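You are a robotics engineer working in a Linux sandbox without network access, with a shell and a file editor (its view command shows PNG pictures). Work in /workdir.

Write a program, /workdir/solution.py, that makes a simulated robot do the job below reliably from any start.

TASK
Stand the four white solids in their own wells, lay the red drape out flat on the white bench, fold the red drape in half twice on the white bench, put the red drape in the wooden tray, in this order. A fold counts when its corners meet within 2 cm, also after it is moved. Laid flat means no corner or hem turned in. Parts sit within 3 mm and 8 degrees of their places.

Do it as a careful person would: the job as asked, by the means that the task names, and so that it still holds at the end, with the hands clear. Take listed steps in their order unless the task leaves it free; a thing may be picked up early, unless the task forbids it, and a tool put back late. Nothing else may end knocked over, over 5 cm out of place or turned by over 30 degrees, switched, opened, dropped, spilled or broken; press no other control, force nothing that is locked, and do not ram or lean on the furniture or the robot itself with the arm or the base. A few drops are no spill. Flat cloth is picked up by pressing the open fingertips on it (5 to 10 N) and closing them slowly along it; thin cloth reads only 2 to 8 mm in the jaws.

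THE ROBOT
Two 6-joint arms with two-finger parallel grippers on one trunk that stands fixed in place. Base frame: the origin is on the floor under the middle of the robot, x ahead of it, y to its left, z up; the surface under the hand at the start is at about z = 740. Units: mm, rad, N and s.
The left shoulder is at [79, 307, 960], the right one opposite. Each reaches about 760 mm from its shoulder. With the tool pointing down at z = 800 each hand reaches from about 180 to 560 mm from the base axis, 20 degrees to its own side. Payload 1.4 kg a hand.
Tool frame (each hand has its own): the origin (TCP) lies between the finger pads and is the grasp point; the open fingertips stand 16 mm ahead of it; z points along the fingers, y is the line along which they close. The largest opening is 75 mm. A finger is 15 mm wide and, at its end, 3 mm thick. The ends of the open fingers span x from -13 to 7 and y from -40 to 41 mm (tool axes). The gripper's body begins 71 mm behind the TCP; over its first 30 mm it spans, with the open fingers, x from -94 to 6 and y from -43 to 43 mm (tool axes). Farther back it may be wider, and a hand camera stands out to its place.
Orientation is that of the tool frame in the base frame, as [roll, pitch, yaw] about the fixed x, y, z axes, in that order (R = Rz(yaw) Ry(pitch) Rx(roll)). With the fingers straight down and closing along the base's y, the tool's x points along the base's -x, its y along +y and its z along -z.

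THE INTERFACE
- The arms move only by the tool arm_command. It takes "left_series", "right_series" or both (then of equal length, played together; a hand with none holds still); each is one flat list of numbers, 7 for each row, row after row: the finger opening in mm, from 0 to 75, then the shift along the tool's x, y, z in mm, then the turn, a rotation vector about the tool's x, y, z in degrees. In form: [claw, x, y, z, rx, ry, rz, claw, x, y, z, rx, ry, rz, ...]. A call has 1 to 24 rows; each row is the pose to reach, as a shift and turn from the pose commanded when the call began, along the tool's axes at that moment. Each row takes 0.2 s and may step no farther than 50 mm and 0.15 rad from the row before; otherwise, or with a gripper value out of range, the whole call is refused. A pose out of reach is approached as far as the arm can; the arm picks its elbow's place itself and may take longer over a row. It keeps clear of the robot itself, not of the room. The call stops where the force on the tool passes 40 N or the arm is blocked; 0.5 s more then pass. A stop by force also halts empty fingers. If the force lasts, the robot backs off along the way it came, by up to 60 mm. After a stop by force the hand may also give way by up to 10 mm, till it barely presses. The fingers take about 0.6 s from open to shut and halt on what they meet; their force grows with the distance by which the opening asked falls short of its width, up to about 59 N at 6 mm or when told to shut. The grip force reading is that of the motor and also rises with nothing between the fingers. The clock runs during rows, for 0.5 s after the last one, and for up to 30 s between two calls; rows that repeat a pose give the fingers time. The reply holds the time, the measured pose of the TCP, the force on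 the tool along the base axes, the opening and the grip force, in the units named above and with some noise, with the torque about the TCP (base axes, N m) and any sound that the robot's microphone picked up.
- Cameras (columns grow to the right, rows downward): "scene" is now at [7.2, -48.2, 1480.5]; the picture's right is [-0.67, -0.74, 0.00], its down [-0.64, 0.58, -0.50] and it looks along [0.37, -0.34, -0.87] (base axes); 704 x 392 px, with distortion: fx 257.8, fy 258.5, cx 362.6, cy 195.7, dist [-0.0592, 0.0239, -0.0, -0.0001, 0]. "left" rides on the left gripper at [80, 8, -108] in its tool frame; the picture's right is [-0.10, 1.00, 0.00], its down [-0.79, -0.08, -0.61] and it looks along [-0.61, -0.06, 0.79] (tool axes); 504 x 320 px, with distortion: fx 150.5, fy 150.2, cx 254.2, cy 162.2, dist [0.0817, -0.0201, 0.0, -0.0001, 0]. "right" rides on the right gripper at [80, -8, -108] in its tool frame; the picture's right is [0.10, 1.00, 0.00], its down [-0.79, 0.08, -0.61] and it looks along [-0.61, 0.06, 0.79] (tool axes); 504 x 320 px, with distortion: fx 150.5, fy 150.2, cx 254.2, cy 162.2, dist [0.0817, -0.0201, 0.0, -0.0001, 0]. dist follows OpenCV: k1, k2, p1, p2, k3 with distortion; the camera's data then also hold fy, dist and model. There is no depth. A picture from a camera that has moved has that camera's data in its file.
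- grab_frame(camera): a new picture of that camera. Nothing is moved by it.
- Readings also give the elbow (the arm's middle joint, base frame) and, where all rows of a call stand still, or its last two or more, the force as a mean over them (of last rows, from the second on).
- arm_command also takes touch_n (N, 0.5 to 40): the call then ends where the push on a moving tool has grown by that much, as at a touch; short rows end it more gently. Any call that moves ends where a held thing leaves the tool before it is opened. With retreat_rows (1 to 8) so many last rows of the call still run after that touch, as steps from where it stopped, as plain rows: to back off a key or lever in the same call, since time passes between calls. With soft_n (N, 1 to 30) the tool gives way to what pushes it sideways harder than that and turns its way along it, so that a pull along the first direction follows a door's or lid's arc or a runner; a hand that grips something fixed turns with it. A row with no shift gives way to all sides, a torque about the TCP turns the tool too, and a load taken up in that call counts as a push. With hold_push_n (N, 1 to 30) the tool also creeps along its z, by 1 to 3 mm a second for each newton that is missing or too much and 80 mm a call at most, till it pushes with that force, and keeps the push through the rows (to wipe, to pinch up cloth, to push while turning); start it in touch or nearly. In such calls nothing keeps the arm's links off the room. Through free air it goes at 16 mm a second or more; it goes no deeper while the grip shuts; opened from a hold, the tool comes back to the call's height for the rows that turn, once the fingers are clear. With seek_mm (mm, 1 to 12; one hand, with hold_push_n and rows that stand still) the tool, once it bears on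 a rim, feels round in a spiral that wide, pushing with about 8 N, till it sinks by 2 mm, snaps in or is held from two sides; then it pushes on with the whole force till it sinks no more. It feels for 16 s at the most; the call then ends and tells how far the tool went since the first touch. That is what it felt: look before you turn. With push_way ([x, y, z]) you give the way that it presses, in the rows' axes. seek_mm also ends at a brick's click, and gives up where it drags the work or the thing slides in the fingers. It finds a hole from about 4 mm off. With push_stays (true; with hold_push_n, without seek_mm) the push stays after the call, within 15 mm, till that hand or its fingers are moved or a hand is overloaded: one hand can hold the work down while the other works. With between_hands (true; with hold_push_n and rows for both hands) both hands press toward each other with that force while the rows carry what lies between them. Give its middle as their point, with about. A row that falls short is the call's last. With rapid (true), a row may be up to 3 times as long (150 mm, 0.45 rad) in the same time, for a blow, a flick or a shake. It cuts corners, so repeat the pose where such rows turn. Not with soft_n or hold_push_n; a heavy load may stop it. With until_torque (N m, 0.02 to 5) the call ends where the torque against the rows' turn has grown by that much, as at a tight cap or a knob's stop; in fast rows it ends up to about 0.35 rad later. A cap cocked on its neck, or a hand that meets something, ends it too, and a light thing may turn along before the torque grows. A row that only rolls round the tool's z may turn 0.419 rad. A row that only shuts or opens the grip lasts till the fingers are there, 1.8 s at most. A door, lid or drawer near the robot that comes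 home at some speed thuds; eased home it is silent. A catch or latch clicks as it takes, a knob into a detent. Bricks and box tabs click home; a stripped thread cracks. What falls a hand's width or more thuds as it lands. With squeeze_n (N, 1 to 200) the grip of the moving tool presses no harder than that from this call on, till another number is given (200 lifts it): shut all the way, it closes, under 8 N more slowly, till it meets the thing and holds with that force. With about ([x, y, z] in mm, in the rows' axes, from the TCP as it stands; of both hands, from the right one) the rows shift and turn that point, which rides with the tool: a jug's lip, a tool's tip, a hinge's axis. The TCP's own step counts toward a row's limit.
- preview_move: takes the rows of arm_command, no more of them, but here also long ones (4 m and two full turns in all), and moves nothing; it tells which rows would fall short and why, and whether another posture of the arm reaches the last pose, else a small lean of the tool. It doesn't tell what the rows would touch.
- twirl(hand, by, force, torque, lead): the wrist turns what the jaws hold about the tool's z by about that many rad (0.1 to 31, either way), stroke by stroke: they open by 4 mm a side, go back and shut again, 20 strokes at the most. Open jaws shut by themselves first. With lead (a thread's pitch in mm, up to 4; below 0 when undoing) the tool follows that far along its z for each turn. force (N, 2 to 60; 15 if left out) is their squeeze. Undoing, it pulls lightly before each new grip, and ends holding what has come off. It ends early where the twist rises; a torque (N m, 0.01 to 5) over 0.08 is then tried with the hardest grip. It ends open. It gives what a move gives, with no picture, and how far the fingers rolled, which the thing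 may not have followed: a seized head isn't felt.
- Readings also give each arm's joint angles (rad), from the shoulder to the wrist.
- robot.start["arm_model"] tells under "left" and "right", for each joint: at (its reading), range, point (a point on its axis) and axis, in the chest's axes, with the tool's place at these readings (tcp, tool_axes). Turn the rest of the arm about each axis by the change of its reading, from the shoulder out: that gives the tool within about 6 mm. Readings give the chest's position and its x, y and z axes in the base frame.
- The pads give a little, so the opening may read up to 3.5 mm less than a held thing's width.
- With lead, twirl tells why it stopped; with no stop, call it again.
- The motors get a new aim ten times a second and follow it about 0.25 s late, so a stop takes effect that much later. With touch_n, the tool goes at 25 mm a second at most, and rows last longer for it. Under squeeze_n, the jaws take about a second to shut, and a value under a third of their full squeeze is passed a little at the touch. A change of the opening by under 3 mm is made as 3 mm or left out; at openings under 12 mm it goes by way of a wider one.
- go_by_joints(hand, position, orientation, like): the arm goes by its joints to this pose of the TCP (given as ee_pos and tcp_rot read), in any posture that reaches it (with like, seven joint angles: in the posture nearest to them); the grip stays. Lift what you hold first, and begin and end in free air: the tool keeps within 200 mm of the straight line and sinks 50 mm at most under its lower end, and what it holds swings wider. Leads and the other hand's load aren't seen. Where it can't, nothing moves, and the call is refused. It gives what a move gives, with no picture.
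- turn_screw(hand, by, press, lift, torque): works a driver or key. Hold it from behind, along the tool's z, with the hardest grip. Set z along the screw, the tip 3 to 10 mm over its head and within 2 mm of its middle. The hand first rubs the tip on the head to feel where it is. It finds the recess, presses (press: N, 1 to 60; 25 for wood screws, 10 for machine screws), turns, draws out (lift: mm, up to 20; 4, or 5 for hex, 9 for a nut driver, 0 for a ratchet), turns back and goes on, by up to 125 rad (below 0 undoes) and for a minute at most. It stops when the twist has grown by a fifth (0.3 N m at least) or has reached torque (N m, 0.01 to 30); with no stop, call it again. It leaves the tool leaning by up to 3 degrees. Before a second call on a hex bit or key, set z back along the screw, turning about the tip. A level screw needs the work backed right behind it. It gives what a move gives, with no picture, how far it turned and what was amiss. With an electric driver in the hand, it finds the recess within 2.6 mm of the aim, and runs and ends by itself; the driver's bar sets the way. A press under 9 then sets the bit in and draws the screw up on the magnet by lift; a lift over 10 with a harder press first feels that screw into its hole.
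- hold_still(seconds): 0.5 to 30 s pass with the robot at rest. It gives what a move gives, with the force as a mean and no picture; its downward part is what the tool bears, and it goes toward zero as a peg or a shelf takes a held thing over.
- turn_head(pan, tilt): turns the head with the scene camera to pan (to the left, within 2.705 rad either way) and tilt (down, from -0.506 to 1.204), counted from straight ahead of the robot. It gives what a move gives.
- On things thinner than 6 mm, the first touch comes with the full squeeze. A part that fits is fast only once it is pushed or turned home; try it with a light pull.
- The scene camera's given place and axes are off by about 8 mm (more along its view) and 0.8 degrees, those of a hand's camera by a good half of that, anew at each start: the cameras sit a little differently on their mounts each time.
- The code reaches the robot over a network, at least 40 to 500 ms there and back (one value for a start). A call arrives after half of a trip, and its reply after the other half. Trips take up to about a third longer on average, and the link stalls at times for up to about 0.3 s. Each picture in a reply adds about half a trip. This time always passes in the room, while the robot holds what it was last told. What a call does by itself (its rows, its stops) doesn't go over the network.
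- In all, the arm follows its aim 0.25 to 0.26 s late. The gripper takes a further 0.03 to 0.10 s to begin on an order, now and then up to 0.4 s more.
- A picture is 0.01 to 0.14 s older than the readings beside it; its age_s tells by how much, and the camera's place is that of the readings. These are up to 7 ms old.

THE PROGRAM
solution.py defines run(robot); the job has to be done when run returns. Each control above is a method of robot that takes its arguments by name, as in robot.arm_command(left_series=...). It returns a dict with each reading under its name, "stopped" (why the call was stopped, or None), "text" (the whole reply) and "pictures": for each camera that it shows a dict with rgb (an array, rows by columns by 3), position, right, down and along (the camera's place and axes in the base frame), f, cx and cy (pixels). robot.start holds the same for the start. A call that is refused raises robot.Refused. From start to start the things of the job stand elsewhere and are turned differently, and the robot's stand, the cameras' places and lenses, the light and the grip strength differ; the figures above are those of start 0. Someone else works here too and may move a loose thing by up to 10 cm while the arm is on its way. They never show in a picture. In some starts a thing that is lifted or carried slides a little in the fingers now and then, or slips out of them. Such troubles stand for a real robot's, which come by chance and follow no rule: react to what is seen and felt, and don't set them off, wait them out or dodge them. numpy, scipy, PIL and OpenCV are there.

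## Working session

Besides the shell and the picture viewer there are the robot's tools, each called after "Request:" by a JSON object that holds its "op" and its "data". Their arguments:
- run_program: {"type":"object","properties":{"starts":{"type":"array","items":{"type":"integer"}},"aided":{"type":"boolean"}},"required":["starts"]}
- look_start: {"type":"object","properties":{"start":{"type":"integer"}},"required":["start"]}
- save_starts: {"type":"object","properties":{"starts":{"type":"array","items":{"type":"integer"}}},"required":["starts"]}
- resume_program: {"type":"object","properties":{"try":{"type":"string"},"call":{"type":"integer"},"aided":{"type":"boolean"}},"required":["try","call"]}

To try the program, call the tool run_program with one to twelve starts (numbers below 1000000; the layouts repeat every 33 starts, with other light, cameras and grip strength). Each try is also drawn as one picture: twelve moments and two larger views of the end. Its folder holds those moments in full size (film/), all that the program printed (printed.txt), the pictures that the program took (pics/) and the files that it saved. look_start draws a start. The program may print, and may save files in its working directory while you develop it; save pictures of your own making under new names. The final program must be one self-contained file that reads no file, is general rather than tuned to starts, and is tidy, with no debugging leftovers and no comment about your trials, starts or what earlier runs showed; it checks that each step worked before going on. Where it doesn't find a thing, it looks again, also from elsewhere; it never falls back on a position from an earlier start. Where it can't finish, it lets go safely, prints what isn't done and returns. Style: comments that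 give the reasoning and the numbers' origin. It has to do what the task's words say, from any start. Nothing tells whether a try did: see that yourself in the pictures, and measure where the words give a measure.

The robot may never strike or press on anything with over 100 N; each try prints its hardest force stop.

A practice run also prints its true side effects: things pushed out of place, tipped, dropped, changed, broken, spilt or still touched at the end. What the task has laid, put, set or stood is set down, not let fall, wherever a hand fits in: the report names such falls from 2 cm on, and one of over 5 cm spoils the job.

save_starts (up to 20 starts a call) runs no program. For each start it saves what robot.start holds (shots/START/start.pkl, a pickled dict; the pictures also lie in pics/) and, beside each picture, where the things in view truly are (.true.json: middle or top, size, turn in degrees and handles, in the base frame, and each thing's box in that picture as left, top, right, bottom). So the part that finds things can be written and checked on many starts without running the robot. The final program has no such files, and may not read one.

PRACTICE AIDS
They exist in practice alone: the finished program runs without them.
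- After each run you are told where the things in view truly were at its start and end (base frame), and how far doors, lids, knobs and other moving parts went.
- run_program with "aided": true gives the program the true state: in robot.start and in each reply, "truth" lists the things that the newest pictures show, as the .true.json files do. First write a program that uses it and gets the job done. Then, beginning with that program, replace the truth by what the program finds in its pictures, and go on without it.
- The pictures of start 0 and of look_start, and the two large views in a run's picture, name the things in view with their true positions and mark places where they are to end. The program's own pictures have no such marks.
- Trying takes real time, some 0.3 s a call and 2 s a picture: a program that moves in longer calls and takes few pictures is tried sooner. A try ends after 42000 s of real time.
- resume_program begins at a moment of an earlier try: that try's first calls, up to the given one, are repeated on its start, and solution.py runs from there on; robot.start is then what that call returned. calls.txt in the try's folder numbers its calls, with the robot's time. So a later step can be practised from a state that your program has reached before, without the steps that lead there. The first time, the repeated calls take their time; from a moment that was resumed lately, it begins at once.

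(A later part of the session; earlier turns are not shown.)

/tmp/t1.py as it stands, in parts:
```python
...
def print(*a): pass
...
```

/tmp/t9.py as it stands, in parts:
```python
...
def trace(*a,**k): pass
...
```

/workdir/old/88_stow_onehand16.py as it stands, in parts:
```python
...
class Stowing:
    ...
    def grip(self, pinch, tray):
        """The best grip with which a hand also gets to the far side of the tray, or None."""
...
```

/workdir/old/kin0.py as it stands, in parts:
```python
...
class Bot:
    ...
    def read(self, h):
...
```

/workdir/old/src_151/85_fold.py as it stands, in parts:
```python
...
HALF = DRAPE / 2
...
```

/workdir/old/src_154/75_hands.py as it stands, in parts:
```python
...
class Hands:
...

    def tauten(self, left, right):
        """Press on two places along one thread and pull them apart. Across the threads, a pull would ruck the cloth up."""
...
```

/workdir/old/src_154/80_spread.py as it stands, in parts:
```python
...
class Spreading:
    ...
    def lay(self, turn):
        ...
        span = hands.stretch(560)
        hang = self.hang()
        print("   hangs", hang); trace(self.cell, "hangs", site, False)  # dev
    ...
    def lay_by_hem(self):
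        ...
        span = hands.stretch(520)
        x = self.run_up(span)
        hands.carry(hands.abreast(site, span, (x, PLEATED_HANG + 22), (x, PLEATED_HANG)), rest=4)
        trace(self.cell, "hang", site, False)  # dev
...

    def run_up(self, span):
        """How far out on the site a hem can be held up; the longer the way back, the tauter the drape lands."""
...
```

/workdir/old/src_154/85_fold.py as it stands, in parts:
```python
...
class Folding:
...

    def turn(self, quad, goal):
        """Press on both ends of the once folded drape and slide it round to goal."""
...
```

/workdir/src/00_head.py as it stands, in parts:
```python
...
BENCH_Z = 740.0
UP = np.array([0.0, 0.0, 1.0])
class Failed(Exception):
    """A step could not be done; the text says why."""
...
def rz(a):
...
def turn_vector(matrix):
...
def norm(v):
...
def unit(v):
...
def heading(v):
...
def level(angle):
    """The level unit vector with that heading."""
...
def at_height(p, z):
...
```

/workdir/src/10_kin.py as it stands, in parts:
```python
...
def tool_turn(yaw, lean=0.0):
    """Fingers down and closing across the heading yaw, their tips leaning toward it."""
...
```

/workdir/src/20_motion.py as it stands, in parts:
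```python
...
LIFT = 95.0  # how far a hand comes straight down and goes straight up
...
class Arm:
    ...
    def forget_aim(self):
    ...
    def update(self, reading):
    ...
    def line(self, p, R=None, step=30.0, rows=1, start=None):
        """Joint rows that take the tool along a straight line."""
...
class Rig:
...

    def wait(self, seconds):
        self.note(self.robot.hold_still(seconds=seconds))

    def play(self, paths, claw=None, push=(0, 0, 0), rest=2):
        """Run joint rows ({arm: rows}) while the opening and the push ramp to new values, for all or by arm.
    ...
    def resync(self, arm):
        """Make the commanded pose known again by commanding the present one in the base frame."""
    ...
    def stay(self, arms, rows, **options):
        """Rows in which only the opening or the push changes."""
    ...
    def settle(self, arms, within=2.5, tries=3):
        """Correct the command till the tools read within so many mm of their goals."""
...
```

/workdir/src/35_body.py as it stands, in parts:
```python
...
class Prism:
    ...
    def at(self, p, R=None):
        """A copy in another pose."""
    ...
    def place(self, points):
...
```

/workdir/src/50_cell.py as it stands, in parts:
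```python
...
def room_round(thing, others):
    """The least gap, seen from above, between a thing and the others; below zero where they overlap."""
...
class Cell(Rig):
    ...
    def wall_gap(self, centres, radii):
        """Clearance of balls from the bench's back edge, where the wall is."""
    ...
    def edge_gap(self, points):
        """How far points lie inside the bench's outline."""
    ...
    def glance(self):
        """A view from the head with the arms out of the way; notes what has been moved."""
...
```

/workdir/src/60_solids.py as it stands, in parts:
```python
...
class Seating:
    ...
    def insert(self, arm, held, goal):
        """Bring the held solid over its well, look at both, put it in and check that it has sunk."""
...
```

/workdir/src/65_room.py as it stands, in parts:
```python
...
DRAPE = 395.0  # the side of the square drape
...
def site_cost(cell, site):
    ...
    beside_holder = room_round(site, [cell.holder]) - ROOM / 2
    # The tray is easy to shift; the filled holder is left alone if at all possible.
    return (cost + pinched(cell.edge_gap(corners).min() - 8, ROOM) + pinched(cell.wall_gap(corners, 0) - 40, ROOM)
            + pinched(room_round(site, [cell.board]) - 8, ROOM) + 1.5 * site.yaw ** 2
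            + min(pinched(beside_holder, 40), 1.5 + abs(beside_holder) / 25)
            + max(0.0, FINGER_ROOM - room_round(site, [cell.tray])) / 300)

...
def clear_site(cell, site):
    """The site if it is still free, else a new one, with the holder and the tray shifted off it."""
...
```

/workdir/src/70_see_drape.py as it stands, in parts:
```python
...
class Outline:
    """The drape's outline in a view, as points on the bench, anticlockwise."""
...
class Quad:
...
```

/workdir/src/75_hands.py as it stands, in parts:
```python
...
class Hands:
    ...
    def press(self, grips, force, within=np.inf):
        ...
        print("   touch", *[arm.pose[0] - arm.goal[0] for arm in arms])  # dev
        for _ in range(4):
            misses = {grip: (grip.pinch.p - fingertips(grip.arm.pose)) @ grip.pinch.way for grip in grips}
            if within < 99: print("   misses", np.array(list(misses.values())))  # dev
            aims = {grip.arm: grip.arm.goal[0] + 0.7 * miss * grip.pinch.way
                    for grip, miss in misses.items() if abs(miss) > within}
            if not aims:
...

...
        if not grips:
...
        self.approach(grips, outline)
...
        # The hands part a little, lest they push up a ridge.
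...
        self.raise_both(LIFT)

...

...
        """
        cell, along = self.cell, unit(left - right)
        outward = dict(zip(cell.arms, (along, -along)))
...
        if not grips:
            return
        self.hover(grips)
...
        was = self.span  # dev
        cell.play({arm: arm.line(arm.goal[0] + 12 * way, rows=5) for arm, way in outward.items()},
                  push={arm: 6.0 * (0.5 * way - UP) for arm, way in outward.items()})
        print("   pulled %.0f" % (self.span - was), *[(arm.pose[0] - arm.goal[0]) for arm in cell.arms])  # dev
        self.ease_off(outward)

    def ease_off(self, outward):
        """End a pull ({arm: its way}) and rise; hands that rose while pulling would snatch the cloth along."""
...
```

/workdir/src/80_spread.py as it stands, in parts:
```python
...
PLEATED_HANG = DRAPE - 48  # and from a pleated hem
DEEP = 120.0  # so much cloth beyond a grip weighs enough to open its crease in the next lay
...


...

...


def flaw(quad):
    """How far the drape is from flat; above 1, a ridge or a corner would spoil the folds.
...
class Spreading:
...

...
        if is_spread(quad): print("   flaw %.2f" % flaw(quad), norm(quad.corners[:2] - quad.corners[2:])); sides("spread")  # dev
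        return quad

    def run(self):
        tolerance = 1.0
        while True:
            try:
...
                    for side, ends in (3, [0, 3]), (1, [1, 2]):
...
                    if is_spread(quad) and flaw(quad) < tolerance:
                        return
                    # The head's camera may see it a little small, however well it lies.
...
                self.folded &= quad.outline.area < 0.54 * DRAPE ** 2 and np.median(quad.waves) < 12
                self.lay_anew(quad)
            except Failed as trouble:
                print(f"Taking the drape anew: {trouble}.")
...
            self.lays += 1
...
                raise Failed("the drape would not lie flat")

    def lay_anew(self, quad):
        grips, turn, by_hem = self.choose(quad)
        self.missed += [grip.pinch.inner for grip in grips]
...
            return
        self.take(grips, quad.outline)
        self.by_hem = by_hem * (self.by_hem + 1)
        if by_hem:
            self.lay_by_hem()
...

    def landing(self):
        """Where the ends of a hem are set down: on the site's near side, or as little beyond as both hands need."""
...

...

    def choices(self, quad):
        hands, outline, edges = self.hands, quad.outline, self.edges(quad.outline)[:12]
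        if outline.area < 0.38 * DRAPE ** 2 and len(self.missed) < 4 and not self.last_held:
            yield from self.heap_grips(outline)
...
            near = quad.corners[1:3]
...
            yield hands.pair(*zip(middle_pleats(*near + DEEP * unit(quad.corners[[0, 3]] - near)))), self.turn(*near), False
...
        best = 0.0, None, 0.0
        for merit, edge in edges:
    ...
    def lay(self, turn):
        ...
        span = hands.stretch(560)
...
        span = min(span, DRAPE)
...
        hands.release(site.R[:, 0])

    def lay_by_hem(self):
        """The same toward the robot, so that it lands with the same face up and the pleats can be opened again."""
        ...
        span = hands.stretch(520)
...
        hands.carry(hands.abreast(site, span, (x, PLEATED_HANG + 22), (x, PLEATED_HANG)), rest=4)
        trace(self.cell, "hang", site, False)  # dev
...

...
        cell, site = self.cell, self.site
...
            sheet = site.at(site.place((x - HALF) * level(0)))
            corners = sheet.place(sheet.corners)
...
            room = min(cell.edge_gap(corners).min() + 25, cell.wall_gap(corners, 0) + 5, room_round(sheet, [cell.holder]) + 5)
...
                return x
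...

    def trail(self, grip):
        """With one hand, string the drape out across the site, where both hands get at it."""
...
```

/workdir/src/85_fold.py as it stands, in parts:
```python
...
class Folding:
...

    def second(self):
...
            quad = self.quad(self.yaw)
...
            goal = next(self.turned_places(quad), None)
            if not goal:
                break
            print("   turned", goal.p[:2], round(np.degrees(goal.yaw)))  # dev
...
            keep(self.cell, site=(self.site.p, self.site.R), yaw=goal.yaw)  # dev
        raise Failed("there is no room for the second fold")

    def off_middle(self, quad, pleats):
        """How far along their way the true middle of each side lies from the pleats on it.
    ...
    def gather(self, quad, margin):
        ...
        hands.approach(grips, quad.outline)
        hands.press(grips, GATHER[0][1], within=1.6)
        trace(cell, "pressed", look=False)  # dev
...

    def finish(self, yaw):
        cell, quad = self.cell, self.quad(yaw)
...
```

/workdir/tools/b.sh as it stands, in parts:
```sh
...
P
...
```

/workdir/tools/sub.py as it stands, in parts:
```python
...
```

```bash
cd /workdir && cp -r src old/src_154 && python3 - <<'E'
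import sys; sys.path.insert(0,'tools')
from sub import *
# ---- hands: smoothing corners, drawing by two dabs
between('75_hands.py','    def tauten(self','    def ease_off','''    def draw(self, outline, spots, middle, turn):
        """Press on two spots of the drape and slide them along the bench, till their middle is elsewhere and they have turned."""
        start, arms = spots.mean(0), self.cell.arms
        grips = self.pair(*(dabs(spot, unit(spot - start)) for spot in spots))
        if not grips:
            raise Failed("the hands cannot both reach the drape")
        self.approach(grips, outline)
        self.press(grips, 3)
        # The hands part a little, lest they push up a ridge.
        self.carry({arm: [at_height(start + t * (middle - start), BENCH_Z + 2) + rz(t * turn) @ (arm_of + 4 * t * unit(arm_of))
                          for t in np.linspace(0, 1, 9)[1:]] for arm, arm_of in zip(arms, spots - start)},
                   rz(turn), step=12, push=-2 * UP)
        self.raise_both(LIFT)

    def smooth(self, left, right, inward):
        """Stroke two corners outward, which topples one that stands up, press them flat and pull their hem taut.

        The pull goes along the threads; across them it would ruck the cloth up.
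        """
        cell, along = self.cell, unit(left - right)
        outward = dict(zip(cell.arms, (along, -along)))
        ways = [unit(inward - way) for way in outward.values()]
        grips = self.pair(*(dabs(corner + 14 * way, along) for corner, way in zip((left, right), ways)))
        if not grips:
            return
        self.hover(grips)
        cell.play({grip.arm: grip.arm.line(grip.pose(25)[0] + 50 * way, step=15) for grip, way in zip(grips, ways)}, rest=0)
        cell.play({grip.arm: grip.arm.line(grip.pose(8)[0] + 45 * way, step=6) for grip, way in zip(grips, ways)})
        cell.settle(cell.arms, tries=1)
        print("   skim", *[arm.pose[0] - arm.goal[0] for arm in cell.arms])  # dev
        cell.play({grip.arm: grip.arm.line(*grip.pose(7), 9) for grip in grips}, rest=1)
        cell.play({grip.arm: grip.arm.line(*grip.pose(), rows=3) for grip in grips}, push=-6 * UP)
        was = self.span  # dev
        cell.play({arm: arm.line(arm.goal[0] + 12 * way, rows=5) for arm, way in outward.items()},
                  push={arm: 6.0 * (0.5 * way - UP) for arm, way in outward.items()})
        print("   pulled %.0f" % (self.span - was), *[(arm.pose[0] - arm.goal[0]) for arm in cell.arms])  # dev
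        self.ease_off(outward)

''')
# ---- spreading
between('80_spread.py','    def run(self):','    def landing(self)','''    def look(self):
        view, site = self.cell.glance(), self.site
        self.site = clear_site(self.cell, site)
        quad = Quad(Outline(view if self.site is site else self.cell.glance()), self.site.yaw)
        drape("spread"); keep(self.cell, site=(self.site.p, self.site.R), by_hem=self.by_hem); show(quad.outline.view, [], "spread", [quad.outline.points])  # dev
        if is_spread(quad): print("   flaw %.2f" % flaw(quad), norm(quad.corners[:2] - quad.corners[2:])); sides("spread")  # dev
        return quad

    def run(self):
        tolerance = 1.0
        while True:
            try:
                quad = self.look()
                if is_unrolled(quad):
                    for side, ends in (3, [0, 3]), (1, [1, 2]):
                        self.hands.smooth(*quad.corners[ends], -quad.out[side])
                    quad = self.look()
                    if is_spread(quad) and flaw(quad) < tolerance:
                        return
                    # The head's camera may see it a little small, however well it lies.
                    tolerance = min(1.4, tolerance + 0.1)
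                self.folded &= quad.outline.area < 0.54 * DRAPE ** 2 and np.median(quad.waves) < 12
                self.lay_anew(quad)
            except Failed as trouble:
                print(f"Taking the drape anew: {trouble}.")
                self.hands.give_up(self.site)
            self.lays += 1
            if self.lays >= LAYS:
                raise Failed("the drape would not lie flat")

    def lay_anew(self, quad):
        grips, turn, by_hem = self.choose(quad)
        self.missed += [grip.pinch.inner for grip in grips]
        if type(grips[0].pinch) is Dab:
            self.hands.draw(quad.outline, np.array([grip.pinch.p for grip in grips]),
                            self.landing().mean(0) + DRAWN_BY * self.site.R[:, 0], turn)
            return
        self.take(grips, quad.outline)
        self.by_hem = by_hem * (self.by_hem + 1)
        if by_hem:
            self.lay_by_hem()
        elif len(grips) == 2:
            self.lay(turn)
        else:
            self.trail(*grips)
        self.missed = []
        self.last_held = [at_height(fingertips(grip.arm.goal), BENCH_Z) for grip in grips] * (len(grips) == 2)

''')
sub('80_spread.py','''def flaw(quad):''','''def is_unrolled(quad):
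    """Whether no hem is turned in; that would take two or three of the cloth's 17 mm kinks off a side."""
    return is_spread(quad) and (DRAPE - quad.lengths).max() < 24


def flaw(quad):''')
sub('80_spread.py','''in the next lay
''','''in the next lay
DRAWN_BY = 25.0  # how far inside its hems the drape is pressed when it is slid
''')
between('80_spread.py','    def choices(self, quad)','        best = 0.0, None, 0.0','''    def hem_choices(self, ends, tips):
        """Grips on a hem, or if that lies too far off, those by which it is first slid nearer."""
        hands, ways, landing, turn = self.hands, hem_ways(*ends), self.landing(), self.turn(*ends)
        yield hands.hem_pair([diagonal_pleat(*end) for end in zip(tips, ways)], landing), turn, True
        if abs(turn) < 0.7 and norm(ends - landing).max() > 40:
            yield hands.pair(*(dabs(tip + DRAWN_BY * sum(hems), hems[0]) for tip, hems in zip(tips, ways))), turn, False

    def choices(self, quad):
        hands, outline, edges = self.hands, quad.outline, self.edges(quad.outline)[:12]
        if outline.area < 0.38 * DRAPE ** 2 and len(self.missed) < 4 and not self.last_held:
            yield from self.heap_grips(outline)
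        if is_spread(quad) and len(self.missed) < 6:
            near = quad.corners[1:3]
            # A lay by the hem takes out slack and brushes out the far hem, but leaves the held one rolled in.
            if self.by_hem < 1 + is_unrolled(quad) and quad.blunt[slice(4) if self.by_hem else slice(1, 3)].max() < BLUNT:
                yield from self.hem_choices(near, near + np.maximum(quad.blunt[1:3, None], 0) * unit(quad.p - near))
            # So the drape is turned over, which brings the far hem near and brushes it on its other face.
            yield hands.pair(*zip(middle_pleats(*near + DEEP * unit(quad.corners[[0, 3]] - near)))), self.turn(*near), False
        if not self.by_hem and not self.folded:
            for tips in (edge.tips for _, edge in edges if edge.is_hem and self.promise(edge.tips[0]) > 0.05):
                yield from self.hem_choices(*[np.array([tip.p for tip in tips])] * 2)
''')
between('80_spread.py','        hang = self.hang()','    def lay_by_hem','''        # The head misjudges the hang by up to 45 mm, and a hem that touches the bench on the way in is tucked under on the way out.
        top = min(self.hang() + 45, HANG + 10)
        hands.carry(hands.abreast(site, span, (-170, top + 25), (-190, top)), rest=4)
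        print("   hangs", top); trace(self.cell, "hangs", site, False)  # dev
        # The way begins shallow and is longer than the drape, so that the bench brushes the hem out.
        span = min(span, DRAPE)
        end = self.farthest(span, 40, np.arange(min(top - 90, 250), 120, -20))
        hands.carry(hands.abreast(site, span, (-30, top - 85), (end - 15, 45), (end, 25)), step=28)
        hands.release(site.R[:, 0])

''')
sub('80_spread.py','''        x = self.run_up(span)
''','''        # The longer the way back, the tauter the drape lands.
        x = self.farthest(span, PLEATED_HANG + 22, np.arange(310, 200, -20))
''')
between('80_spread.py','    def run_up(self','    def trail','''    def farthest(self, span, height, stations):
        """The first of some stations on the site's axis over which the drape can be held, else the last."""
        cell, site = self.cell, self.site
        for x in stations[:-1]:
            sheet = site.at(site.place((x - HALF) * level(0)))
            corners = sheet.place(sheet.corners)
            # A hem hangs some 15 mm narrower on either side than it lies.
            room = min(cell.edge_gap(corners).min() + 25, cell.wall_gap(corners, 0) + 5, room_round(sheet, [cell.holder]) + 5)
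            if (x < HALF or room > 0) and self.hands.can_hold(self.hands.abreast(site, span, (x, height))):
                print("   farthest", x, "of", stations[0])  # dev
                return x
        print("   farthest", stations[-1], "of", stations[0])  # dev
        return stations[-1]

''')
# ---- folding
between('85_fold.py','    def turn(self, quad, goal)','    def off_middle','''    def second(self):
        """Turn the once folded drape till both hands get at its middle, and halve it."""
        for tries in range(4):
            quad = self.quad(self.yaw)
            along = unit(quad.middles[0] - quad.middles[2])
            if tries and self.hands.pair(*zip(middle_pleats(*quad.middles[[1, 3]][::-1], (Pleat.margin, MARGIN)))):
                return self.finish(heading(along))
            goal = next(self.turned_places(quad), None)
            if not goal:
                break
            print("   turned", goal.p[:2], round(np.degrees(goal.yaw)))  # dev
            self.hands.draw(quad.outline, quad.p + np.outer((DABS, -DABS), along), goal.p, goal.yaw - heading(along))
            self.yaw = goal.yaw - np.pi / 2
            keep(self.cell, site=(self.site.p, self.site.R), yaw=goal.yaw)  # dev
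        raise Failed("there is no room for the second fold")

''')
E
sed -n 36,100p src/85_fold.py
```

```text
class Folding:
    """The third step: two folds.

    Each time, both hands lift the middle line. The halves fall together by their weight, and
    are drawn onto the bench as one. The corners are never pinched, so they stay flat.
    """

    def __init__(self, hands, site):
        self.cell, self.hands, self.site = hands.cell, hands, site

    def quad(self, yaw):
        return Quad(Outline(self.cell.glance()), yaw)

    def halve(self, yaw, goal, drag):
        """Lift the middle line, which lies across yaw, and lay the halves down with their free edge along goal's x.

        The lowest layer lands with a belly, of which a longer drag over the bench takes out a third of its length.
        """
        cell, hands, height = self.cell, self.hands, HALF + 6
        span = norm(fingertips(cell.left.goal) - fingertips(cell.right.goal))
        hands.raise_both(120, rest=0)
        hands.carry(hands.abreast(goal, span, (150, height)), rz(goal.yaw - yaw), step=20)
        span = hands.stretch(span + 30)
        while drag > 0 and not hands.can_hold(hands.abreast(goal, span, (150 + drag, height))):
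            drag -= 10
        hands.carry(hands.abreast(goal, span, (150 + drag, height)), step=10, rest=4)
        print("   drag", drag); trace(cell, "hang", goal, False)  # dev
        hands.carry(hands.abreast(goal, span, *DESCENT + (drag, 0), (-105, 20)), tilted(-goal.R[:, 0], 45), step=16)
        hands.release(-goal.R[:, 0], 24, np.outer((-20, -45), goal.R[:, 0]) + 12 * UP)
        quad = self.quad(goal.yaw)
        show(quad.outline.view, [], "folded"); trace(cell, "folded", goal, False); keep(cell, site=(self.site.p, self.site.R), yaw=goal.yaw)  # dev
        return quad

    def first(self):
        cell, quad = self.cell, self.quad(self.site.yaw)
        strips = [STRIP.at([x, self.site.p[1] + y, BENCH_Z], self.site.R)
                  for x, y in itertools.product(range(410, 451, 10), range(-100, 101, 10))]
        goal = min(strips, key=lambda strip: (
            crowding(cell, strip, cell.tray) + (strip.p[1] / 200) ** 2 + (strip.p[0] - 420) ** 2 / 900))
        check_fold(self.halve(self.gather(quad, Pleat.margin), goal, 0), DRAPE)

    def turned_places(self, quad):
        """Where both hands get at the middle of the once folded drape side by side, the best first."""
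        def cost(sheet):
            halfway = sheet.at((sheet.p + quad.p) / 2, rz((sheet.yaw + heading(quad.out[0])) / 2))
            return (sum(crowding(self.cell, place, self.cell.tray) for place in (sheet, halfway))
                    + np.square([norm(sheet.p - quad.p) / 80, (sheet.yaw - 0.5) / 0.25, max(0, sheet.p[1] - 40) / 70]).sum())

        places = [TURNED_STRIP.at([x, quad.p[1] + y, BENCH_Z], rz(np.radians(yaw))) for x, y, yaw in itertools.product(
            range(380, 461, 20), range(-120, 121, 20), range(0, 46, 5))]
        for sheet in sorted(places, key=cost)[:200]:
            # It comes to lie a little off its aim.
            if all(self.hands.pair(*zip(middle_pleats(*side_middles(sheet.at(sheet.p + shift, rz(sheet.yaw + 0.1))))))
                   for shift in ([12, -12, 0], [12, 12, 0])):
                yield sheet

    def second(self):
        """Turn the once folded drape till both hands get at its middle, and halve it."""
        for tries in range(4):
            quad = self.quad(self.yaw)
            along = unit(quad.middles[0] - quad.middles[2])
            if tries and self.hands.pair(*zip(middle_pleats(*quad.middles[[1, 3]][::-1], (Pleat.margin, MARGIN)))):
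                return self.finish(heading(along))
            goal = next(self.turned_places(quad), None)
```

```bash
cd /workdir && python3 - <<'E'
import sys; sys.path.insert(0,'tools')
from sub import *
sub('85_fold.py','''        for tries in range(4):
            quad = self.quad(self.yaw)
            along = unit(quad.middles[0] - quad.middles[2])
            if tries and self.hands.pair(*zip(middle_pleats(*quad.middles[[1, 3]][::-1], (Pleat.margin, MARGIN)))):
''','''        for _ in range(4):
            quad = self.quad(self.yaw)
            along = unit(quad.middles[0] - quad.middles[2])
            if self.yaw != self.site.yaw and self.can_halve(*quad.middles[1::2]):
''')
sub('85_fold.py','''        self.cell, self.hands, self.site = hands.cell, hands, site
''','''        self.cell, self.hands, self.site = hands.cell, hands, site
        self.yaw = site.yaw  # across the first fold
''')
between('85_fold.py','        for sheet in sorted(places, key=cost)[:200]:','    def second','''        # It comes to lie a little off its aim.
        for aside, sheet in itertools.product((25, 10), sorted(places, key=cost)[:150]):
            if all(self.can_halve(*side_middles(sheet.at(sheet.p + [12, y, 0], rz(sheet.yaw + turn))))
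                   for y, turn in itertools.product((aside, -aside), (0.1, 0.0))):
                yield sheet

''')
sub('85_fold.py','''    def turned_places(self, quad):''','''    def can_halve(self, left, right):
        return self.hands.pair(*zip(middle_pleats(left, right, (Pleat.margin, MARGIN))))

    def turned_places(self, quad):''')
between('85_fold.py','        hands.press(grips, GATHER[0][1], within=1.6)','    def finish(self','''        self.raise_ridge(grips)
        self.raise_ridge([grip for grip in grips if grip.arm.width < EMPTY])
        return heading(way)

    def raise_ridge(self, grips):
        """Gather the cloth under the fingers; they are lifted off it for the last of their way."""
        cell, arms = self.cell, [grip.arm for grip in grips]
        if not grips:
            return
        self.hands.press(grips, GATHER[0][1], within=1.6)
        trace(cell, "pressed", look=False)  # dev
        for opening, force in GATHER:
            cell.stay(arms, 3, push=-force * UP, claw=opening, rest=1)
        cell.play({arm: arm.line(arm.goal[0] + 1.5 * UP, rows=2) for arm in arms})
        cell.stay(arms, 2, claw=0.0)
        trace(cell, "shut", look=False)  # dev
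        self.hands.held.update({grip.arm: grip for grip in grips})
        cell.play({arm: arm.line(arm.goal[0] + 14 * UP, step=7) for arm in arms})

''')
between('20_motion.py','    def wait(self','    def play(self','')
sub('65_room.py','''+ 1.5 * site.yaw ** 2
''','''+ 1.5 * site.yaw ** 2
            + (max(0.0, abs(site.p[1] + 150 * site.yaw) - 240) / 70) ** 2
''')
sub('65_room.py','''    # The tray is easy to shift; the filled holder is left alone if at all possible.
''','''    # The tray is easy to shift; the filled holder is left alone if at all possible. Over 240 mm to
    # a side, the other hand hardly gets at the near hem, unless that is turned toward it.
''')
E
grep -n "wait(" src/*.py; python3 tools/names.py; grep -n "" runs/153_start13/calls.txt | sed -n 205,228p | cut -c1-150; grep -n "T hang\|T shut\|drag" runs/153_start13/log.txt | cut -c1-80; ls runs/153_start13/keep*; cat src/x_job.py
```

```text
unused ['inframe', 'restore', 'variant', 'wait']
205:205 409.2 s arm_command
206:206 410.8 s arm_command
207:207 413.1 s arm_command
208:208 414.7 s arm_command
209:209 421.7 s arm_command
210:210 423.6 s arm_command
211:211 425.5 s arm_command
212:212 431.7 s arm_command
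213:213 433.1 s arm_command
214:214 435.3 s arm_command
215:215 438.4 s arm_command
216:216 439.6 s arm_command
217:217 440.8 s arm_command
218:218 443.4 s arm_command
219:219 449.1 s arm_command
220:220 450.3 s arm_command
221:221 452.0 s arm_command
222:222 457.5 s arm_command
223:223 462.9 s arm_command
224:224 464.9 s arm_command
225:225 465.0 s grab_frame
226:226 465.2 s grab_frame
227:227 471.9 s arm_command
228:228 473.4 s arm_command
25:T hangs x -30,-27,-80,-66 y 176,192,-115,-203 z 184,399,336,209 top 450 tip -
41:T hang x 329,340,337,308 y 137,171,-195,-131 z 297,10,15,314 top 355 tip 307,
64:T shut x -178,177,175,-181 y 193,193,-203,-197 z 1,1,2,3 top 19 tip -1,182,2 
66:   drag 0
67:T hang x 157,163,182,149 y 190,194,-195,-197 z 29,29,29,27 top 223 tip 150,18
94:T shut x 178,180,-181,-180 y -95,-98,-100,-97 z 1,2,4,1 top 21 tip -5,85,4 w2
96:   drag 40
97:T hang x 194,202,152,174 y -102,-107,-104,-101 z 20,23,27,24 top 219 tip 187,
runs/153_start13/keep_045.pkl
runs/153_start13/keep_061.pkl
runs/153_start13/keep_091.pkl
runs/153_start13/keep_122.pkl
runs/153_start13/keep_172.pkl
runs/153_start13/keep_185.pkl
runs/153_start13/keep_225.pkl
runs/153_start13/keep_226.pkl
runs/153_start13/keep_256.pkl
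runs/153_start13/keep_278.pkl
runs/153_start13/keep_299.pkl


def main(robot):
    v = variant(); exec(v.get("x", ""), globals())
    c, more = restore(robot, v["run"], v["call"]); unseated(c)
    job = Job.__new__(Job); job.cell = c; job.hands = Hands(c); job.spreading = Spreading(job.hands); job.spreading.site = SHEET.at(*more["site"])
    job.spreading.by_hem = more.get("by_hem", 0)
    if "site" in v: job.spreading.site.p[:2] = v["site"]
    f = Folding(job.hands, job.spreading.site); spine = more.get("yaw", 0)
    if "e" in v["do"]: h = job.hands; L, R = c.arms; globals().update(locals()); exec(open("/tmp/exp.py").read(), globals())
    try:
        if "s" in v["do"]: job.spreading.run()
    except Failed as e: print("GO ON", e)
    if "1" in v["do"]: job.persist(f.first)
    if "2" in v["do"]: spine = job.persist(f.second)
    if "f" in v["do"]: spine = f.finish(more["yaw"])
    if "l" in v["do"]:
        for a, (b, t) in zip(c.arms, more["hands"]): job.hands.bearing[a], job.hands.tilt[a], job.hands.held[a] = b, t, None
        f.lay(STRIP.at(*more["goal"]), more["span"], HALF - 22)
    if "t" in v["do"]: job.persist(Stowing(job.hands, spine).run)
    if "b" in v["do"]: job.put_back(c.tray); trace(c, "back", c.tray, False)
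```

```bash
cd /workdir && grep -E "^21[3-9] |^22[0-5] " runs/153_start13/texts.txt | python3 -c "
import sys,re
for l in sys.stdin: print(l.split()[0], re.findall(r'(?:left|right)_ee_pos\W+([-\d., ]+)',l), re.findall(r'_width\W+([\d.]+)',l))"; sed -n 85,100p runs/153_start13/log.txt | cut -c1-170
```

```text
213 ['391.7, 180.7, 780.2', '441.1, 41.1, 786.2'] ['2.0', '3.4']
214 ['396.5, 182.3, 899.9', '443.5, 38.5, 906.9'] ['2.0', '3.4']
215 ['529.3, 114.3, 966.6', '530.1, -43.9, 986.1'] ['2.0', '3.4']
216 ['522.6, 121.7, 960.1', '525.2, -47.3, 967.1'] ['2.0', '3.4']
217 ['523.9, 123.5, 961.3', '525.2, -48.7, 972.4'] ['2.0', '3.4']
218 ['563.6, 120.1, 962.1', '559.8, -42.7, 968.8'] ['2.0', '3.4']
219 ['277.8, 106.8, 785.3', '276.4, -42.4, 789.8'] ['2.0', '3.1']
220 ['268.1, 111.9, 784.0', '271.6, -37.5, 792.8'] ['2.0', '3.1']
221 ['257.4, 113.4, 785.1', '262.7, -41.7, 795.5'] ['24.1', '23.8']
222 ['224.7, 117.3, 865.7', '214.6, -45.9, 879.4'] ['24.1', '23.8']
223 ['55.5, 535.1, 969.2', '75.4, -542.7, 960.5'] ['24.1', '23.8']
224 ['51.6, 499.8, 988.0', '63.1, -497.3, 987.1'] ['24.1', '23.8']
225 [] []
   packet [380.  40.] 0
T before x 195,197,-197,-194 y -100,-104,-98,-94 z 1,2,3,1 top 11 tip -312,498,224 w0.0 tip -619,-413,228 w0.0 
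   ends [-0.1 -0.3] [ 0.5 -0.1] [0.4 3.7]
   agreement 1.00 left [415.6 194.6] [-71.  10.] -0.01 MiddlePleat
   agreement 1.00 right [467.5  45.4] [-71. -20.] -0.04 MiddlePleat
   touch [-1.4  0.3  0.9] [1.6 0.1 1.4]
   misses [ 1.2 -1.6]
   misses [1.2 1.6]
T pressed x 194,197,-195,-194 y -100,-104,-99,-96 z 1,2,3,1 top 9 tip -2,84,0 w50.3 tip -2,-77,-3 w50.0 
T shut x 178,180,-181,-180 y -95,-98,-100,-97 z 1,2,4,1 top 21 tip -5,85,4 w2.0 tip -1,-76,7 w3.4 
   stretch 198 168
   drag 40
T hang x 194,202,152,174 y -102,-107,-104,-101 z 20,23,27,24 top 219 tip 187,82,202 w2.0 tip 187,-80,205 w3.4 WORST 50
   lack 0.00 [ -3.  29.   8. -10.  23.  16.]
   lack 0.01 [-3. 38.  5. -7. 27. 17.]
   lack 0.09 [ -1.  78. -12. -20.  23.  47.]
```

```bash
cd /workdir && for r in 153_start0 153_start15 153_start20 153_start21 151_start19 151_start2 151_start10; do echo == $r; awk '/   packet/{p=1} p&&/lack|packet|T hang|T folded|agreement/{print} /RESULT fold2/{if(p)exit}' runs/$r/log.txt | cut -c1-130; done; grep -n "def tool_turn" -A8 src/10_kin.py; sed -n 1,128p src/35_body.py
```

```text
== 153_start0
   packet [ 380. -100.] 5
   agreement 1.00 left [ 423.7 -157.9] [-58.  30.] -0.08 MiddlePleat
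   agreement 1.00 right [ 506.  -291.1] [-58. -10.] -0.01 MiddlePleat
T hang x 202,210,178,184 y -82,-94,-94,-82 z 22,25,34,17 top 222 tip 186,73,203 w2.6 tip 188,-72,204 w2.6 WORST 32
   lack 0.00 [-6. 32.  5. -1. 21.  4.]
   lack 0.01 [-4. 38.  5. -1. 25.  6.]
   lack 0.08 [ 1. 56. -7. -3. 48.  5.]
T folded x 70,69,42,39 y -95,-105,-102,-68 z 9,9,1,1 top 31 WORST 48
== 153_start15
   packet [380.   0.] 0
   agreement 1.00 left [408.5 185.8] [-66.  15.] -0.02 MiddlePleat
   agreement 0.99 right [475.8  44.7] [-66. -20.] -0.04 MiddlePleat
T hang x 197,205,165,171 y -98,-101,-98,-89 z 31,28,27,23 top 224 tip 186,76,203 w2.0 tip 194,-77,206 w2.4 WORST 40
   lack 0.01 [-4. 29.  4. -8. 24.  8.]
   lack 0.01 [-1. 39.  0. -5. 34. 11.]
   lack 0.09 [ -6.  79.  -4. -21.  25.  49.]
T folded x 63,65,57,67 y -110,-112,-113,-109 z 2,2,1,1 top 18 WORST 10
== 153_start20
   packet [ 380. -120.] 5
   agreement 0.95 left [ 426.6 -155.2] [-48.  35.] -0.11 MiddlePleat
   agreement 1.00 right [ 534.3 -272.1] [-48.  -5.] -0.00 MiddlePleat
T hang x 204,207,172,177 y -100,-105,-101,-102 z 30,32,27,28 top 225 tip 189,80,205 w2.1 tip 190,-80,207 w3.0 WORST 35
   lack 0.00 [-2. 39.  5. -2. 22.  5.]
   lack 0.01 [-2. 45.  0. -3. 26.  5.]
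   lack 0.04 [-1. 83. -1.  2. 49.  4.]
T folded x 64,64,55,63 y -101,-105,-105,-102 z 8,10,1,1 top 14 WORST 12
== 153_start21
   packet [380.  20.] 0
   agreement 1.00 left [418.2 197.8] [-70.  15.] -0.02 MiddlePleat
   agreement 1.00 right [475.8  53.1] [-70. -20.] -0.04 MiddlePleat
T hang x 186,226,156,183 y -87,-67,-84,-84 z 16,28,24,17 top 224 tip 188,77,206 w2.2 tip 186,-77,203 w3.1 WORST 72
   lack 0.01 [-3. 36.  7. -6. 20. 10.]
   lack 0.06 [  2.  77. -10.   2.  59.  15.]
T folded x 68,64,52,66 y -108,-95,-115,-109 z 3,23,1,2 top 23 WORST 32
== 151_start19
   packet [380.   0.] 0
   agreement 0.98 left [413.6 188.1] [-70.  15.] -0.02 MiddlePleat
   agreement 0.99 right [471.8  42.6] [-70. -20.] -0.04 MiddlePleat
T hang x 151,144,122,153 y -77,-87,-88,-79 z 22,20,32,27 top 229 tip 149,76,210 w2.3 tip 148,-82,205 w3.1 WORST 32
   lack 0.01 [-4. 34.  9. -8. 20. 11.]
   lack 0.06 [-1. 51. -4. -4. 52. 11.]
T folded x 70,70,52,69 y -100,-102,-111,-104 z 2,1,1,2 top 22 WORST 21
== 151_start2
   packet [380. 100.] 0
   agreement 1.00 left [438.8 264.6] [-75.   5.] -0.00 MiddlePleat
   agreement 0.99 right [482.5 113.3] [-75. -30.] -0.08 MiddlePleat
T hang x 152,153,131,141 y -97,-100,-92,-94 z 13,19,18,16 top 220 tip 155,83,202 w2.2 tip 144,-86,205 w2.9 WORST 23
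   lack 0.01 [ -3.  35.   2. -18.  19.  13.]
   lack 0.01 [ -5.  43.   0. -15.  21.  14.]
   lack 0.08 [-37.  69.  33.  -7.  62.  23.]
T folded x 69,64,52,63 y -110,-113,-103,-106 z 2,3,1,1 top 21 WORST 18
== 151_start10
   packet [380.  20.] 0
   agreement 1.00 left [406.7 192.2] [-68.  15.] -0.02 MiddlePleat
   agreement 0.99 right [474.5  50.5] [-68. -20.] -0.04 MiddlePleat
T hang x 165,205,140,151 y -96,19,-19,-98 z 27,1,1,23 top 222 tip 149,85,206 w2.0 tip 144,-92,206 w2.2 
   lack 0.01 [-2. 35.  7. -4. 31.  9.]
   lack 0.07 [  6.  61.  -3. -13.  64.  26.]
T folded x 67,131,64,60 y -106,37,-8,-113 z 8,1,1,7 top 28 
66:def tool_turn(yaw, lean=0.0):
67-    """Fingers down and closing across the heading yaw, their tips leaning toward it."""
68-    return rz(yaw) @ ry(np.pi - lean)
69-
70-
71-def hand_balls(claw):
72-    """Balls (x, y, z, radius in the tool frame) that cover the fingers, their roots, body and camera."""
73-    # Cuts through a finger: z, the x of its sloping edge, half its thickness.
74-    cuts = [(15, -8, 1), (2, -17, 2), (-12, -26, 3), (-26, -36, 5), (-40, -45, 8), (-58, -58, 11)]
# -------------------------------------------------------------- rigid things

def polygon(sides, across):
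    """Corners of a regular polygon; a hexagon has two on its x axis, a square none."""
    angles = 2 * np.pi * (np.arange(sides) + (0.5 if sides == 4 else 0.0)) / sides
    return np.array([level(a) for a in angles]) * across / 2 / np.cos(np.pi / sides)


def rim(corners, count):
    """About count points round a level polygon, with its direction and outward normal there."""
    each = int(np.ceil(count / len(corners)))
    sides = np.roll(corners, -1, 0) - corners
    parts = 0.05 + 0.9 * (np.arange(each) + 0.5) / each
    points = (corners[:, None] + parts[:, None] * sides[:, None]).reshape(-1, 3)
    along = np.repeat(unit(sides), each, 0)
    return np.array([points, along, np.cross(along, UP)])


class Prism:
    """A prism round its own z axis, with its middle at p and turned by R."""

    def __init__(self, name, sides, across, height, top=0.0, detail=24, length=None):
        self.name, self.sides, self.across, self.height = name, sides, across, height
        self.round = sides > 6
        self.rest_z = BENCH_Z + top - height / 2
        self.p, self.R = self.rest_z * UP, np.eye(3)
        outline = polygon(sides, across) * [1, (length or across) / across, 1]
        self.corners = np.vstack([outline + s * height / 2 * UP for s in (1, -1)])
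        middles, _, self.faces = rim(outline, sides)
        self.depths = norm(middles)
        # Edge points, each with its direction and the normals of the faces that meet there.
        table = [(p + s * height / 2 * UP, along, out, s * UP)
                 for s in (1, -1) for p, along, out in zip(*rim(outline, detail))]
        rims = len(table)
        table += [(corner + t * height * UP, UP, self.faces[i], self.faces[i - 1])
                  for i, corner in enumerate(outline) for t in (-0.36, -0.12, 0.12, 0.36)]
        self.table = np.array(table).transpose(1, 0, 2)
        self.sharp = (np.arange(len(table)) < rims) | (not self.round)

    def at(self, p, R=None):
        """A copy in another pose."""
        other = copy.copy(self)
        other.p, other.R = np.asarray(p, float), self.R if R is None else R
        return other

    def place(self, points):
        return self.p + points @ self.R.T

    def within(self, p, R):
        """This pose counted in a frame; carried_by undoes it."""
        return self.at((self.p - p) @ R, R.T @ self.R)

    def carried_by(self, p, R):
        return self.at(p + R @ self.p, R @ self.R)

    def carrier(self, goal):
        """The pose of the frame that carries this to goal."""
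        R = goal.R @ self.R.T
        return goal.p - R @ self.p, R

    def raised(self, height):
        return self.at(self.p + height * UP)

    @property
    def yaw(self):
        return heading(self.R[:, 0])

    def twins(self):
        """The poses that look the same, but for those with the z axis pointing down."""
        turns = [self.R @ rx(flip) @ rz(2 * np.pi * k / self.sides)
                 for flip in (0, np.pi) for k in range(self.sides)]
        return [self.at(self.p, R) for R in turns if R[2, 2] > -0.5]

    def edges(self, eye, outline_only=False):
        """Points, directions and outward sides, in own axes, of the edges seen from eye."""
        points, along, one, other = self.table
        sight = (eye - self.p) @ self.R - points
        a, b = (sight * one).sum(1) > 0, (sight * other).sum(1) > 0
        seen = (a != b) | (a & self.sharp & (not outline_only))
        return np.array([points, along, one + other])[:, seen]

    def gap(self, points):
        """About how far points lie outside, below zero inside."""
        local = (points - self.p) @ self.R
        side = (local @ self.faces.T - self.depths).max(-1)
        end = abs(local[..., 2]) - self.height / 2
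        return np.where((side > 0) & (end > 0), np.hypot(side, end), np.maximum(side, end))

    def hides(self, eye, points):
        """Whether this stands between eye and each of the points."""
        normals = np.vstack([self.faces, UP, -UP]) @ self.R.T
        depths = np.append(self.depths, [self.height / 2] * 2) + 1
        # The line of sight is inside from the last face that it enters to the first that it leaves.
        before, after = (eye - self.p) @ normals.T - depths, (points - self.p) @ normals.T - depths
        crossing = before / np.where(before == after, 1e-9, before - after)
        enters = np.where(before >= after, crossing, 0).max(-1)
        return np.maximum(enters, 0) < np.where(before < after, crossing, 1).min(-1)


class Ball(Prism):
    def __init__(self, name, across):
        super().__init__(name, 32, across, across)
        self.corners = np.vstack([polygon(12, 0.966 * across * np.cos(a)) + across / 2 * np.sin(a) * UP
                                  for a in np.linspace(-np.pi / 2, np.pi / 2, 7)])

    def twins(self):
        return [self.at(self.p, rz(yaw) @ ry(-lean)) for yaw in np.radians(np.arange(0, 360, 15))
                for lean in np.radians(np.arange(-40, 56, 8))]

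    def edges(self, eye, outline_only=False):
        sight = (eye - self.p) @ self.R
        axis, sine = unit(sight), min(self.across / 2 / norm(sight), 0.9)
        side = unit(np.cross(axis, np.eye(3)[np.argmin(abs(axis))]))
        out = self.faces[:, :2] @ [side, np.cross(axis, side)]
        points = self.across / 2 * (sine * axis + np.sqrt(1 - sine ** 2) * out)
        return np.array([points, np.cross(axis, out), out])

    def gap(self, points):
        return norm(points - self.p) - self.across / 2

    def hides(self, eye, points):
        sight = points - eye
        nearest = np.clip(sight @ (self.p - eye) / (sight ** 2).sum(-1), 0, 1)
        return self.gap(eye + nearest[:, None] * sight) < 1


# Sizes of the things, as measured. The wells are given by their place in the
# holder's own axes and their outline; all but the ball's leave 1 mm a side.
```

```bash
cd /workdir && cat > src/x_run.py <<'E'


def again(job): pass
def main(robot):
    v = variant(); exec(v.get("x", ""), globals())
    c, more = restore(robot, v["run"], v["call"]); unseated(c); h = Hands(c); L, R = c.arms
    if "at" in v:
        robot.calls = v["at"]
        for a in c.arms: a.update(robot.start); a.claw = 0.0 if a.width < 12 else 75.0
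        for a in c.arms: c.resync(a); a.forget_aim()
    globals().update(locals()); exec(open("/tmp/exp.py").read(), globals())
E
cat > /tmp/exp.py <<'E'
goal = PACKET.at([*v["goal"][:2], BENCH_Z], rz(np.radians(v["goal"][2])))
for a, lean in zip(c.arms, v["leans"]):
    B = min((tool_turn(goal.yaw + f, np.radians(lean)) for f in (np.pi / 2, -np.pi / 2)), key=lambda B: norm(turn_vector(a.pose[1] @ B.T)))
    h.bearing[a], h.tilt[a], h.held[a] = B, turn_vector(a.pose[1] @ B.T), None
    print("tilt", np.degrees(h.tilt[a]))
span = h.span + 6
h.carry(h.abreast(goal, span, (190, 203)), rest=3)
trace(c, "hang", goal, False)
for i, way in enumerate(v["ways"]):
    if i:
        h.carry(h.abreast(goal, span, (0, 120), (100, 203), (190, 203)), tilted(goal.R[:, 0], v.get("tilt", 45)), step=16, rest=5)
        trace(c, "rehang", goal, False)
    print("WAY", way)
    for k, part in enumerate(way):
        h.carry(h.abreast(goal, span, *part), tilted(-goal.R[:, 0], v.get("tilt", 45) * (k == len(way) - 1)), step=v.get("step", 16), rest=2 * (k == len(way) - 1))
        trace(c, "part", goal, False)
E
cat > /tmp/variants <<'E'
run="153_start13",call=185,at=218,goal=(380,40,0),leans=(10,-20),x="LIMIT=600",ways=[[[(180,182),(130,168)],[(70,156)],[(-70,36),(-85,20)]],[[(175,186),(95,152)],[(-2,42),(-22,20)],[(-105,20)]]]
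run="153_start13",call=185,at=218,goal=(380,40,0),leans=(10,-20),x="LIMIT=600",ways=[[[(175,186),(95,152)],[(-2,42),(-22,20)],[(-105,20)]],[[(175,186),(95,152)],[(-2,42),(-22,20)],[(-105,20)]]]
run="153_start13",call=185,at=218,goal=(380,40,0),leans=(10,-20),x="LIMIT=600",ways=[[[(175,186),(100,135)],[(0,70)],[(-85,60),(-105,20)]]]
E
tools/b.sh x_dev.py x_run.py; python3 tools/names.py
```

```text
3288 lines
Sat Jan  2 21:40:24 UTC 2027
unused ['START', 'inframe']
```

Request:
{"op": "resume_program", "data": {"try": "153_start13", "call": 218, "aided": true}}

```text
start 13: the program ran to its end; ended at 443 s after 0 calls; force stops 0; side effects: drape tray was pushed out of place; drape is still touched; picture: runs/155_start13/film.png
truly, at the start (base frame, mm): wooden holder middle [520.0, 469.0, 752.0], turned -16.0 degrees; white cube middle [220.0, 420.0, 770.0], turned -90.0 degrees; white cylinder middle [300.0, 421.0, 783.0], turned -90.0 degrees; white six-sided prism middle [321.0, 556.0, 776.0], turned -94.0 degrees; white ball middle [219.0, 504.0, 774.0], turned -90.0 degrees; red drape middle [450.0, 168.0, 758.0], its own corners [[489.0, 214.0, 741.0], [359.0, 281.0, 741.0], [456.0, 122.0, 743.0], [552.0, 99.0, 741.0]], 24% lying open; drape tray top [337.0, -213.0, 745.0], turned -81.0 degrees; parts board middle [259.0, 462.0, 747.0], turned -90.0 degrees; wooden tray middle [337.0, -213.0, 754.0], turned -81.0 degrees
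truly, at the end (base frame, mm): wooden holder middle [520.0, 469.0, 752.0], turned -16.0 degrees; white cube middle [220.0, 420.0, 770.0], turned -90.0 degrees; white cylinder middle [300.0, 421.0, 783.0], turned -90.0 degrees; white six-sided prism middle [321.0, 556.0, 776.0], turned -94.0 degrees; white ball middle [219.0, 504.0, 774.0], turned -90.0 degrees; red drape middle [566.0, 28.0, 855.0], its own corners [[576.0, -62.0, 760.0], [585.0, -67.0, 763.0], [534.0, -64.0, 767.0], [556.0, -61.0, 764.0]], 5% lying open; white bench top [496.0, 140.0, 740.0], turned 90.0 degrees; drape tray top [343.0, -264.0, 745.0], turned -80.0 degrees; wooden tray middle [343.0, -264.0, 754.0], turned -80.0 degrees
```

Request:
{"op": "resume_program", "data": {"try": "153_start13", "call": 218, "aided": true}}

```text
start 13: the program ran to its end; ended at 471 s after 11 calls; force stops 0; side effects: drape tray was pushed out of place; drape is still touched; picture: runs/156_start13/film.png
truly, at the start (base frame, mm): wooden holder middle [520.0, 469.0, 752.0], turned -16.0 degrees; white cube middle [220.0, 420.0, 770.0], turned -90.0 degrees; white cylinder middle [300.0, 421.0, 783.0], turned -90.0 degrees; white six-sided prism middle [321.0, 556.0, 776.0], turned -94.0 degrees; white ball middle [219.0, 504.0, 774.0], turned -90.0 degrees; red drape middle [450.0, 168.0, 758.0], its own corners [[489.0, 214.0, 741.0], [359.0, 281.0, 741.0], [456.0, 122.0, 743.0], [552.0, 99.0, 741.0]], 24% lying open; drape tray top [337.0, -213.0, 745.0], turned -81.0 degrees; parts board middle [259.0, 462.0, 747.0], turned -90.0 degrees; wooden tray middle [337.0, -213.0, 754.0], turned -81.0 degrees
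truly, at the end (base frame, mm): wooden holder middle [520.0, 469.0, 752.0], turned -16.0 degrees; white cube middle [220.0, 420.0, 770.0], turned -90.0 degrees; white cylinder middle [300.0, 421.0, 783.0], turned -90.0 degrees; red drape middle [358.0, 27.0, 745.0], its own corners [[454.0, -65.0, 742.0], [455.0, -69.0, 743.0], [436.0, -72.0, 741.0], [448.0, -65.0, 741.0]], 24% lying open; white bench top [496.0, 140.0, 740.0], turned 90.0 degrees; drape tray top [343.0, -264.0, 745.0], turned -80.0 degrees; wooden tray middle [343.0, -264.0, 754.0], turned -80.0 degrees; parts board middle [259.0, 462.0, 747.0], turned -90.0 degrees
```

Request:
{"op": "resume_program", "data": {"try": "153_start13", "call": 218, "aided": true}}

```text
start 13: the program ran to its end; ended at 454 s after 6 calls; force stops 0; side effects: drape tray was pushed out of place; drape is still touched; picture: runs/157_start13/film.png
truly, at the start (base frame, mm): wooden holder middle [520.0, 469.0, 752.0], turned -16.0 degrees; white cube middle [220.0, 420.0, 770.0], turned -90.0 degrees; white cylinder middle [300.0, 421.0, 783.0], turned -90.0 degrees; white six-sided prism middle [321.0, 556.0, 776.0], turned -94.0 degrees; white ball middle [219.0, 504.0, 774.0], turned -90.0 degrees; red drape middle [450.0, 168.0, 758.0], its own corners [[489.0, 214.0, 741.0], [359.0, 281.0, 741.0], [456.0, 122.0, 743.0], [552.0, 99.0, 741.0]], 24% lying open; drape tray top [337.0, -213.0, 745.0], turned -81.0 degrees; parts board middle [259.0, 462.0, 747.0], turned -90.0 degrees; wooden tray middle [337.0, -213.0, 754.0], turned -81.0 degrees
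truly, at the end (base frame, mm): wooden holder middle [520.0, 469.0, 752.0], turned -16.0 degrees; white cube middle [220.0, 420.0, 770.0], turned -90.0 degrees; white cylinder middle [300.0, 421.0, 783.0], turned -90.0 degrees; red drape middle [350.0, 29.0, 745.0], its own corners [[448.0, -64.0, 742.0], [450.0, -67.0, 743.0], [416.0, -73.0, 741.0], [440.0, -57.0, 741.0]], 24% lying open; white bench top [496.0, 140.0, 740.0], turned 90.0 degrees; drape tray top [343.0, -264.0, 745.0], turned -80.0 degrees; wooden tray middle [343.0, -264.0, 754.0], turned -80.0 degrees; parts board middle [259.0, 462.0, 747.0], turned -90.0 degrees
```

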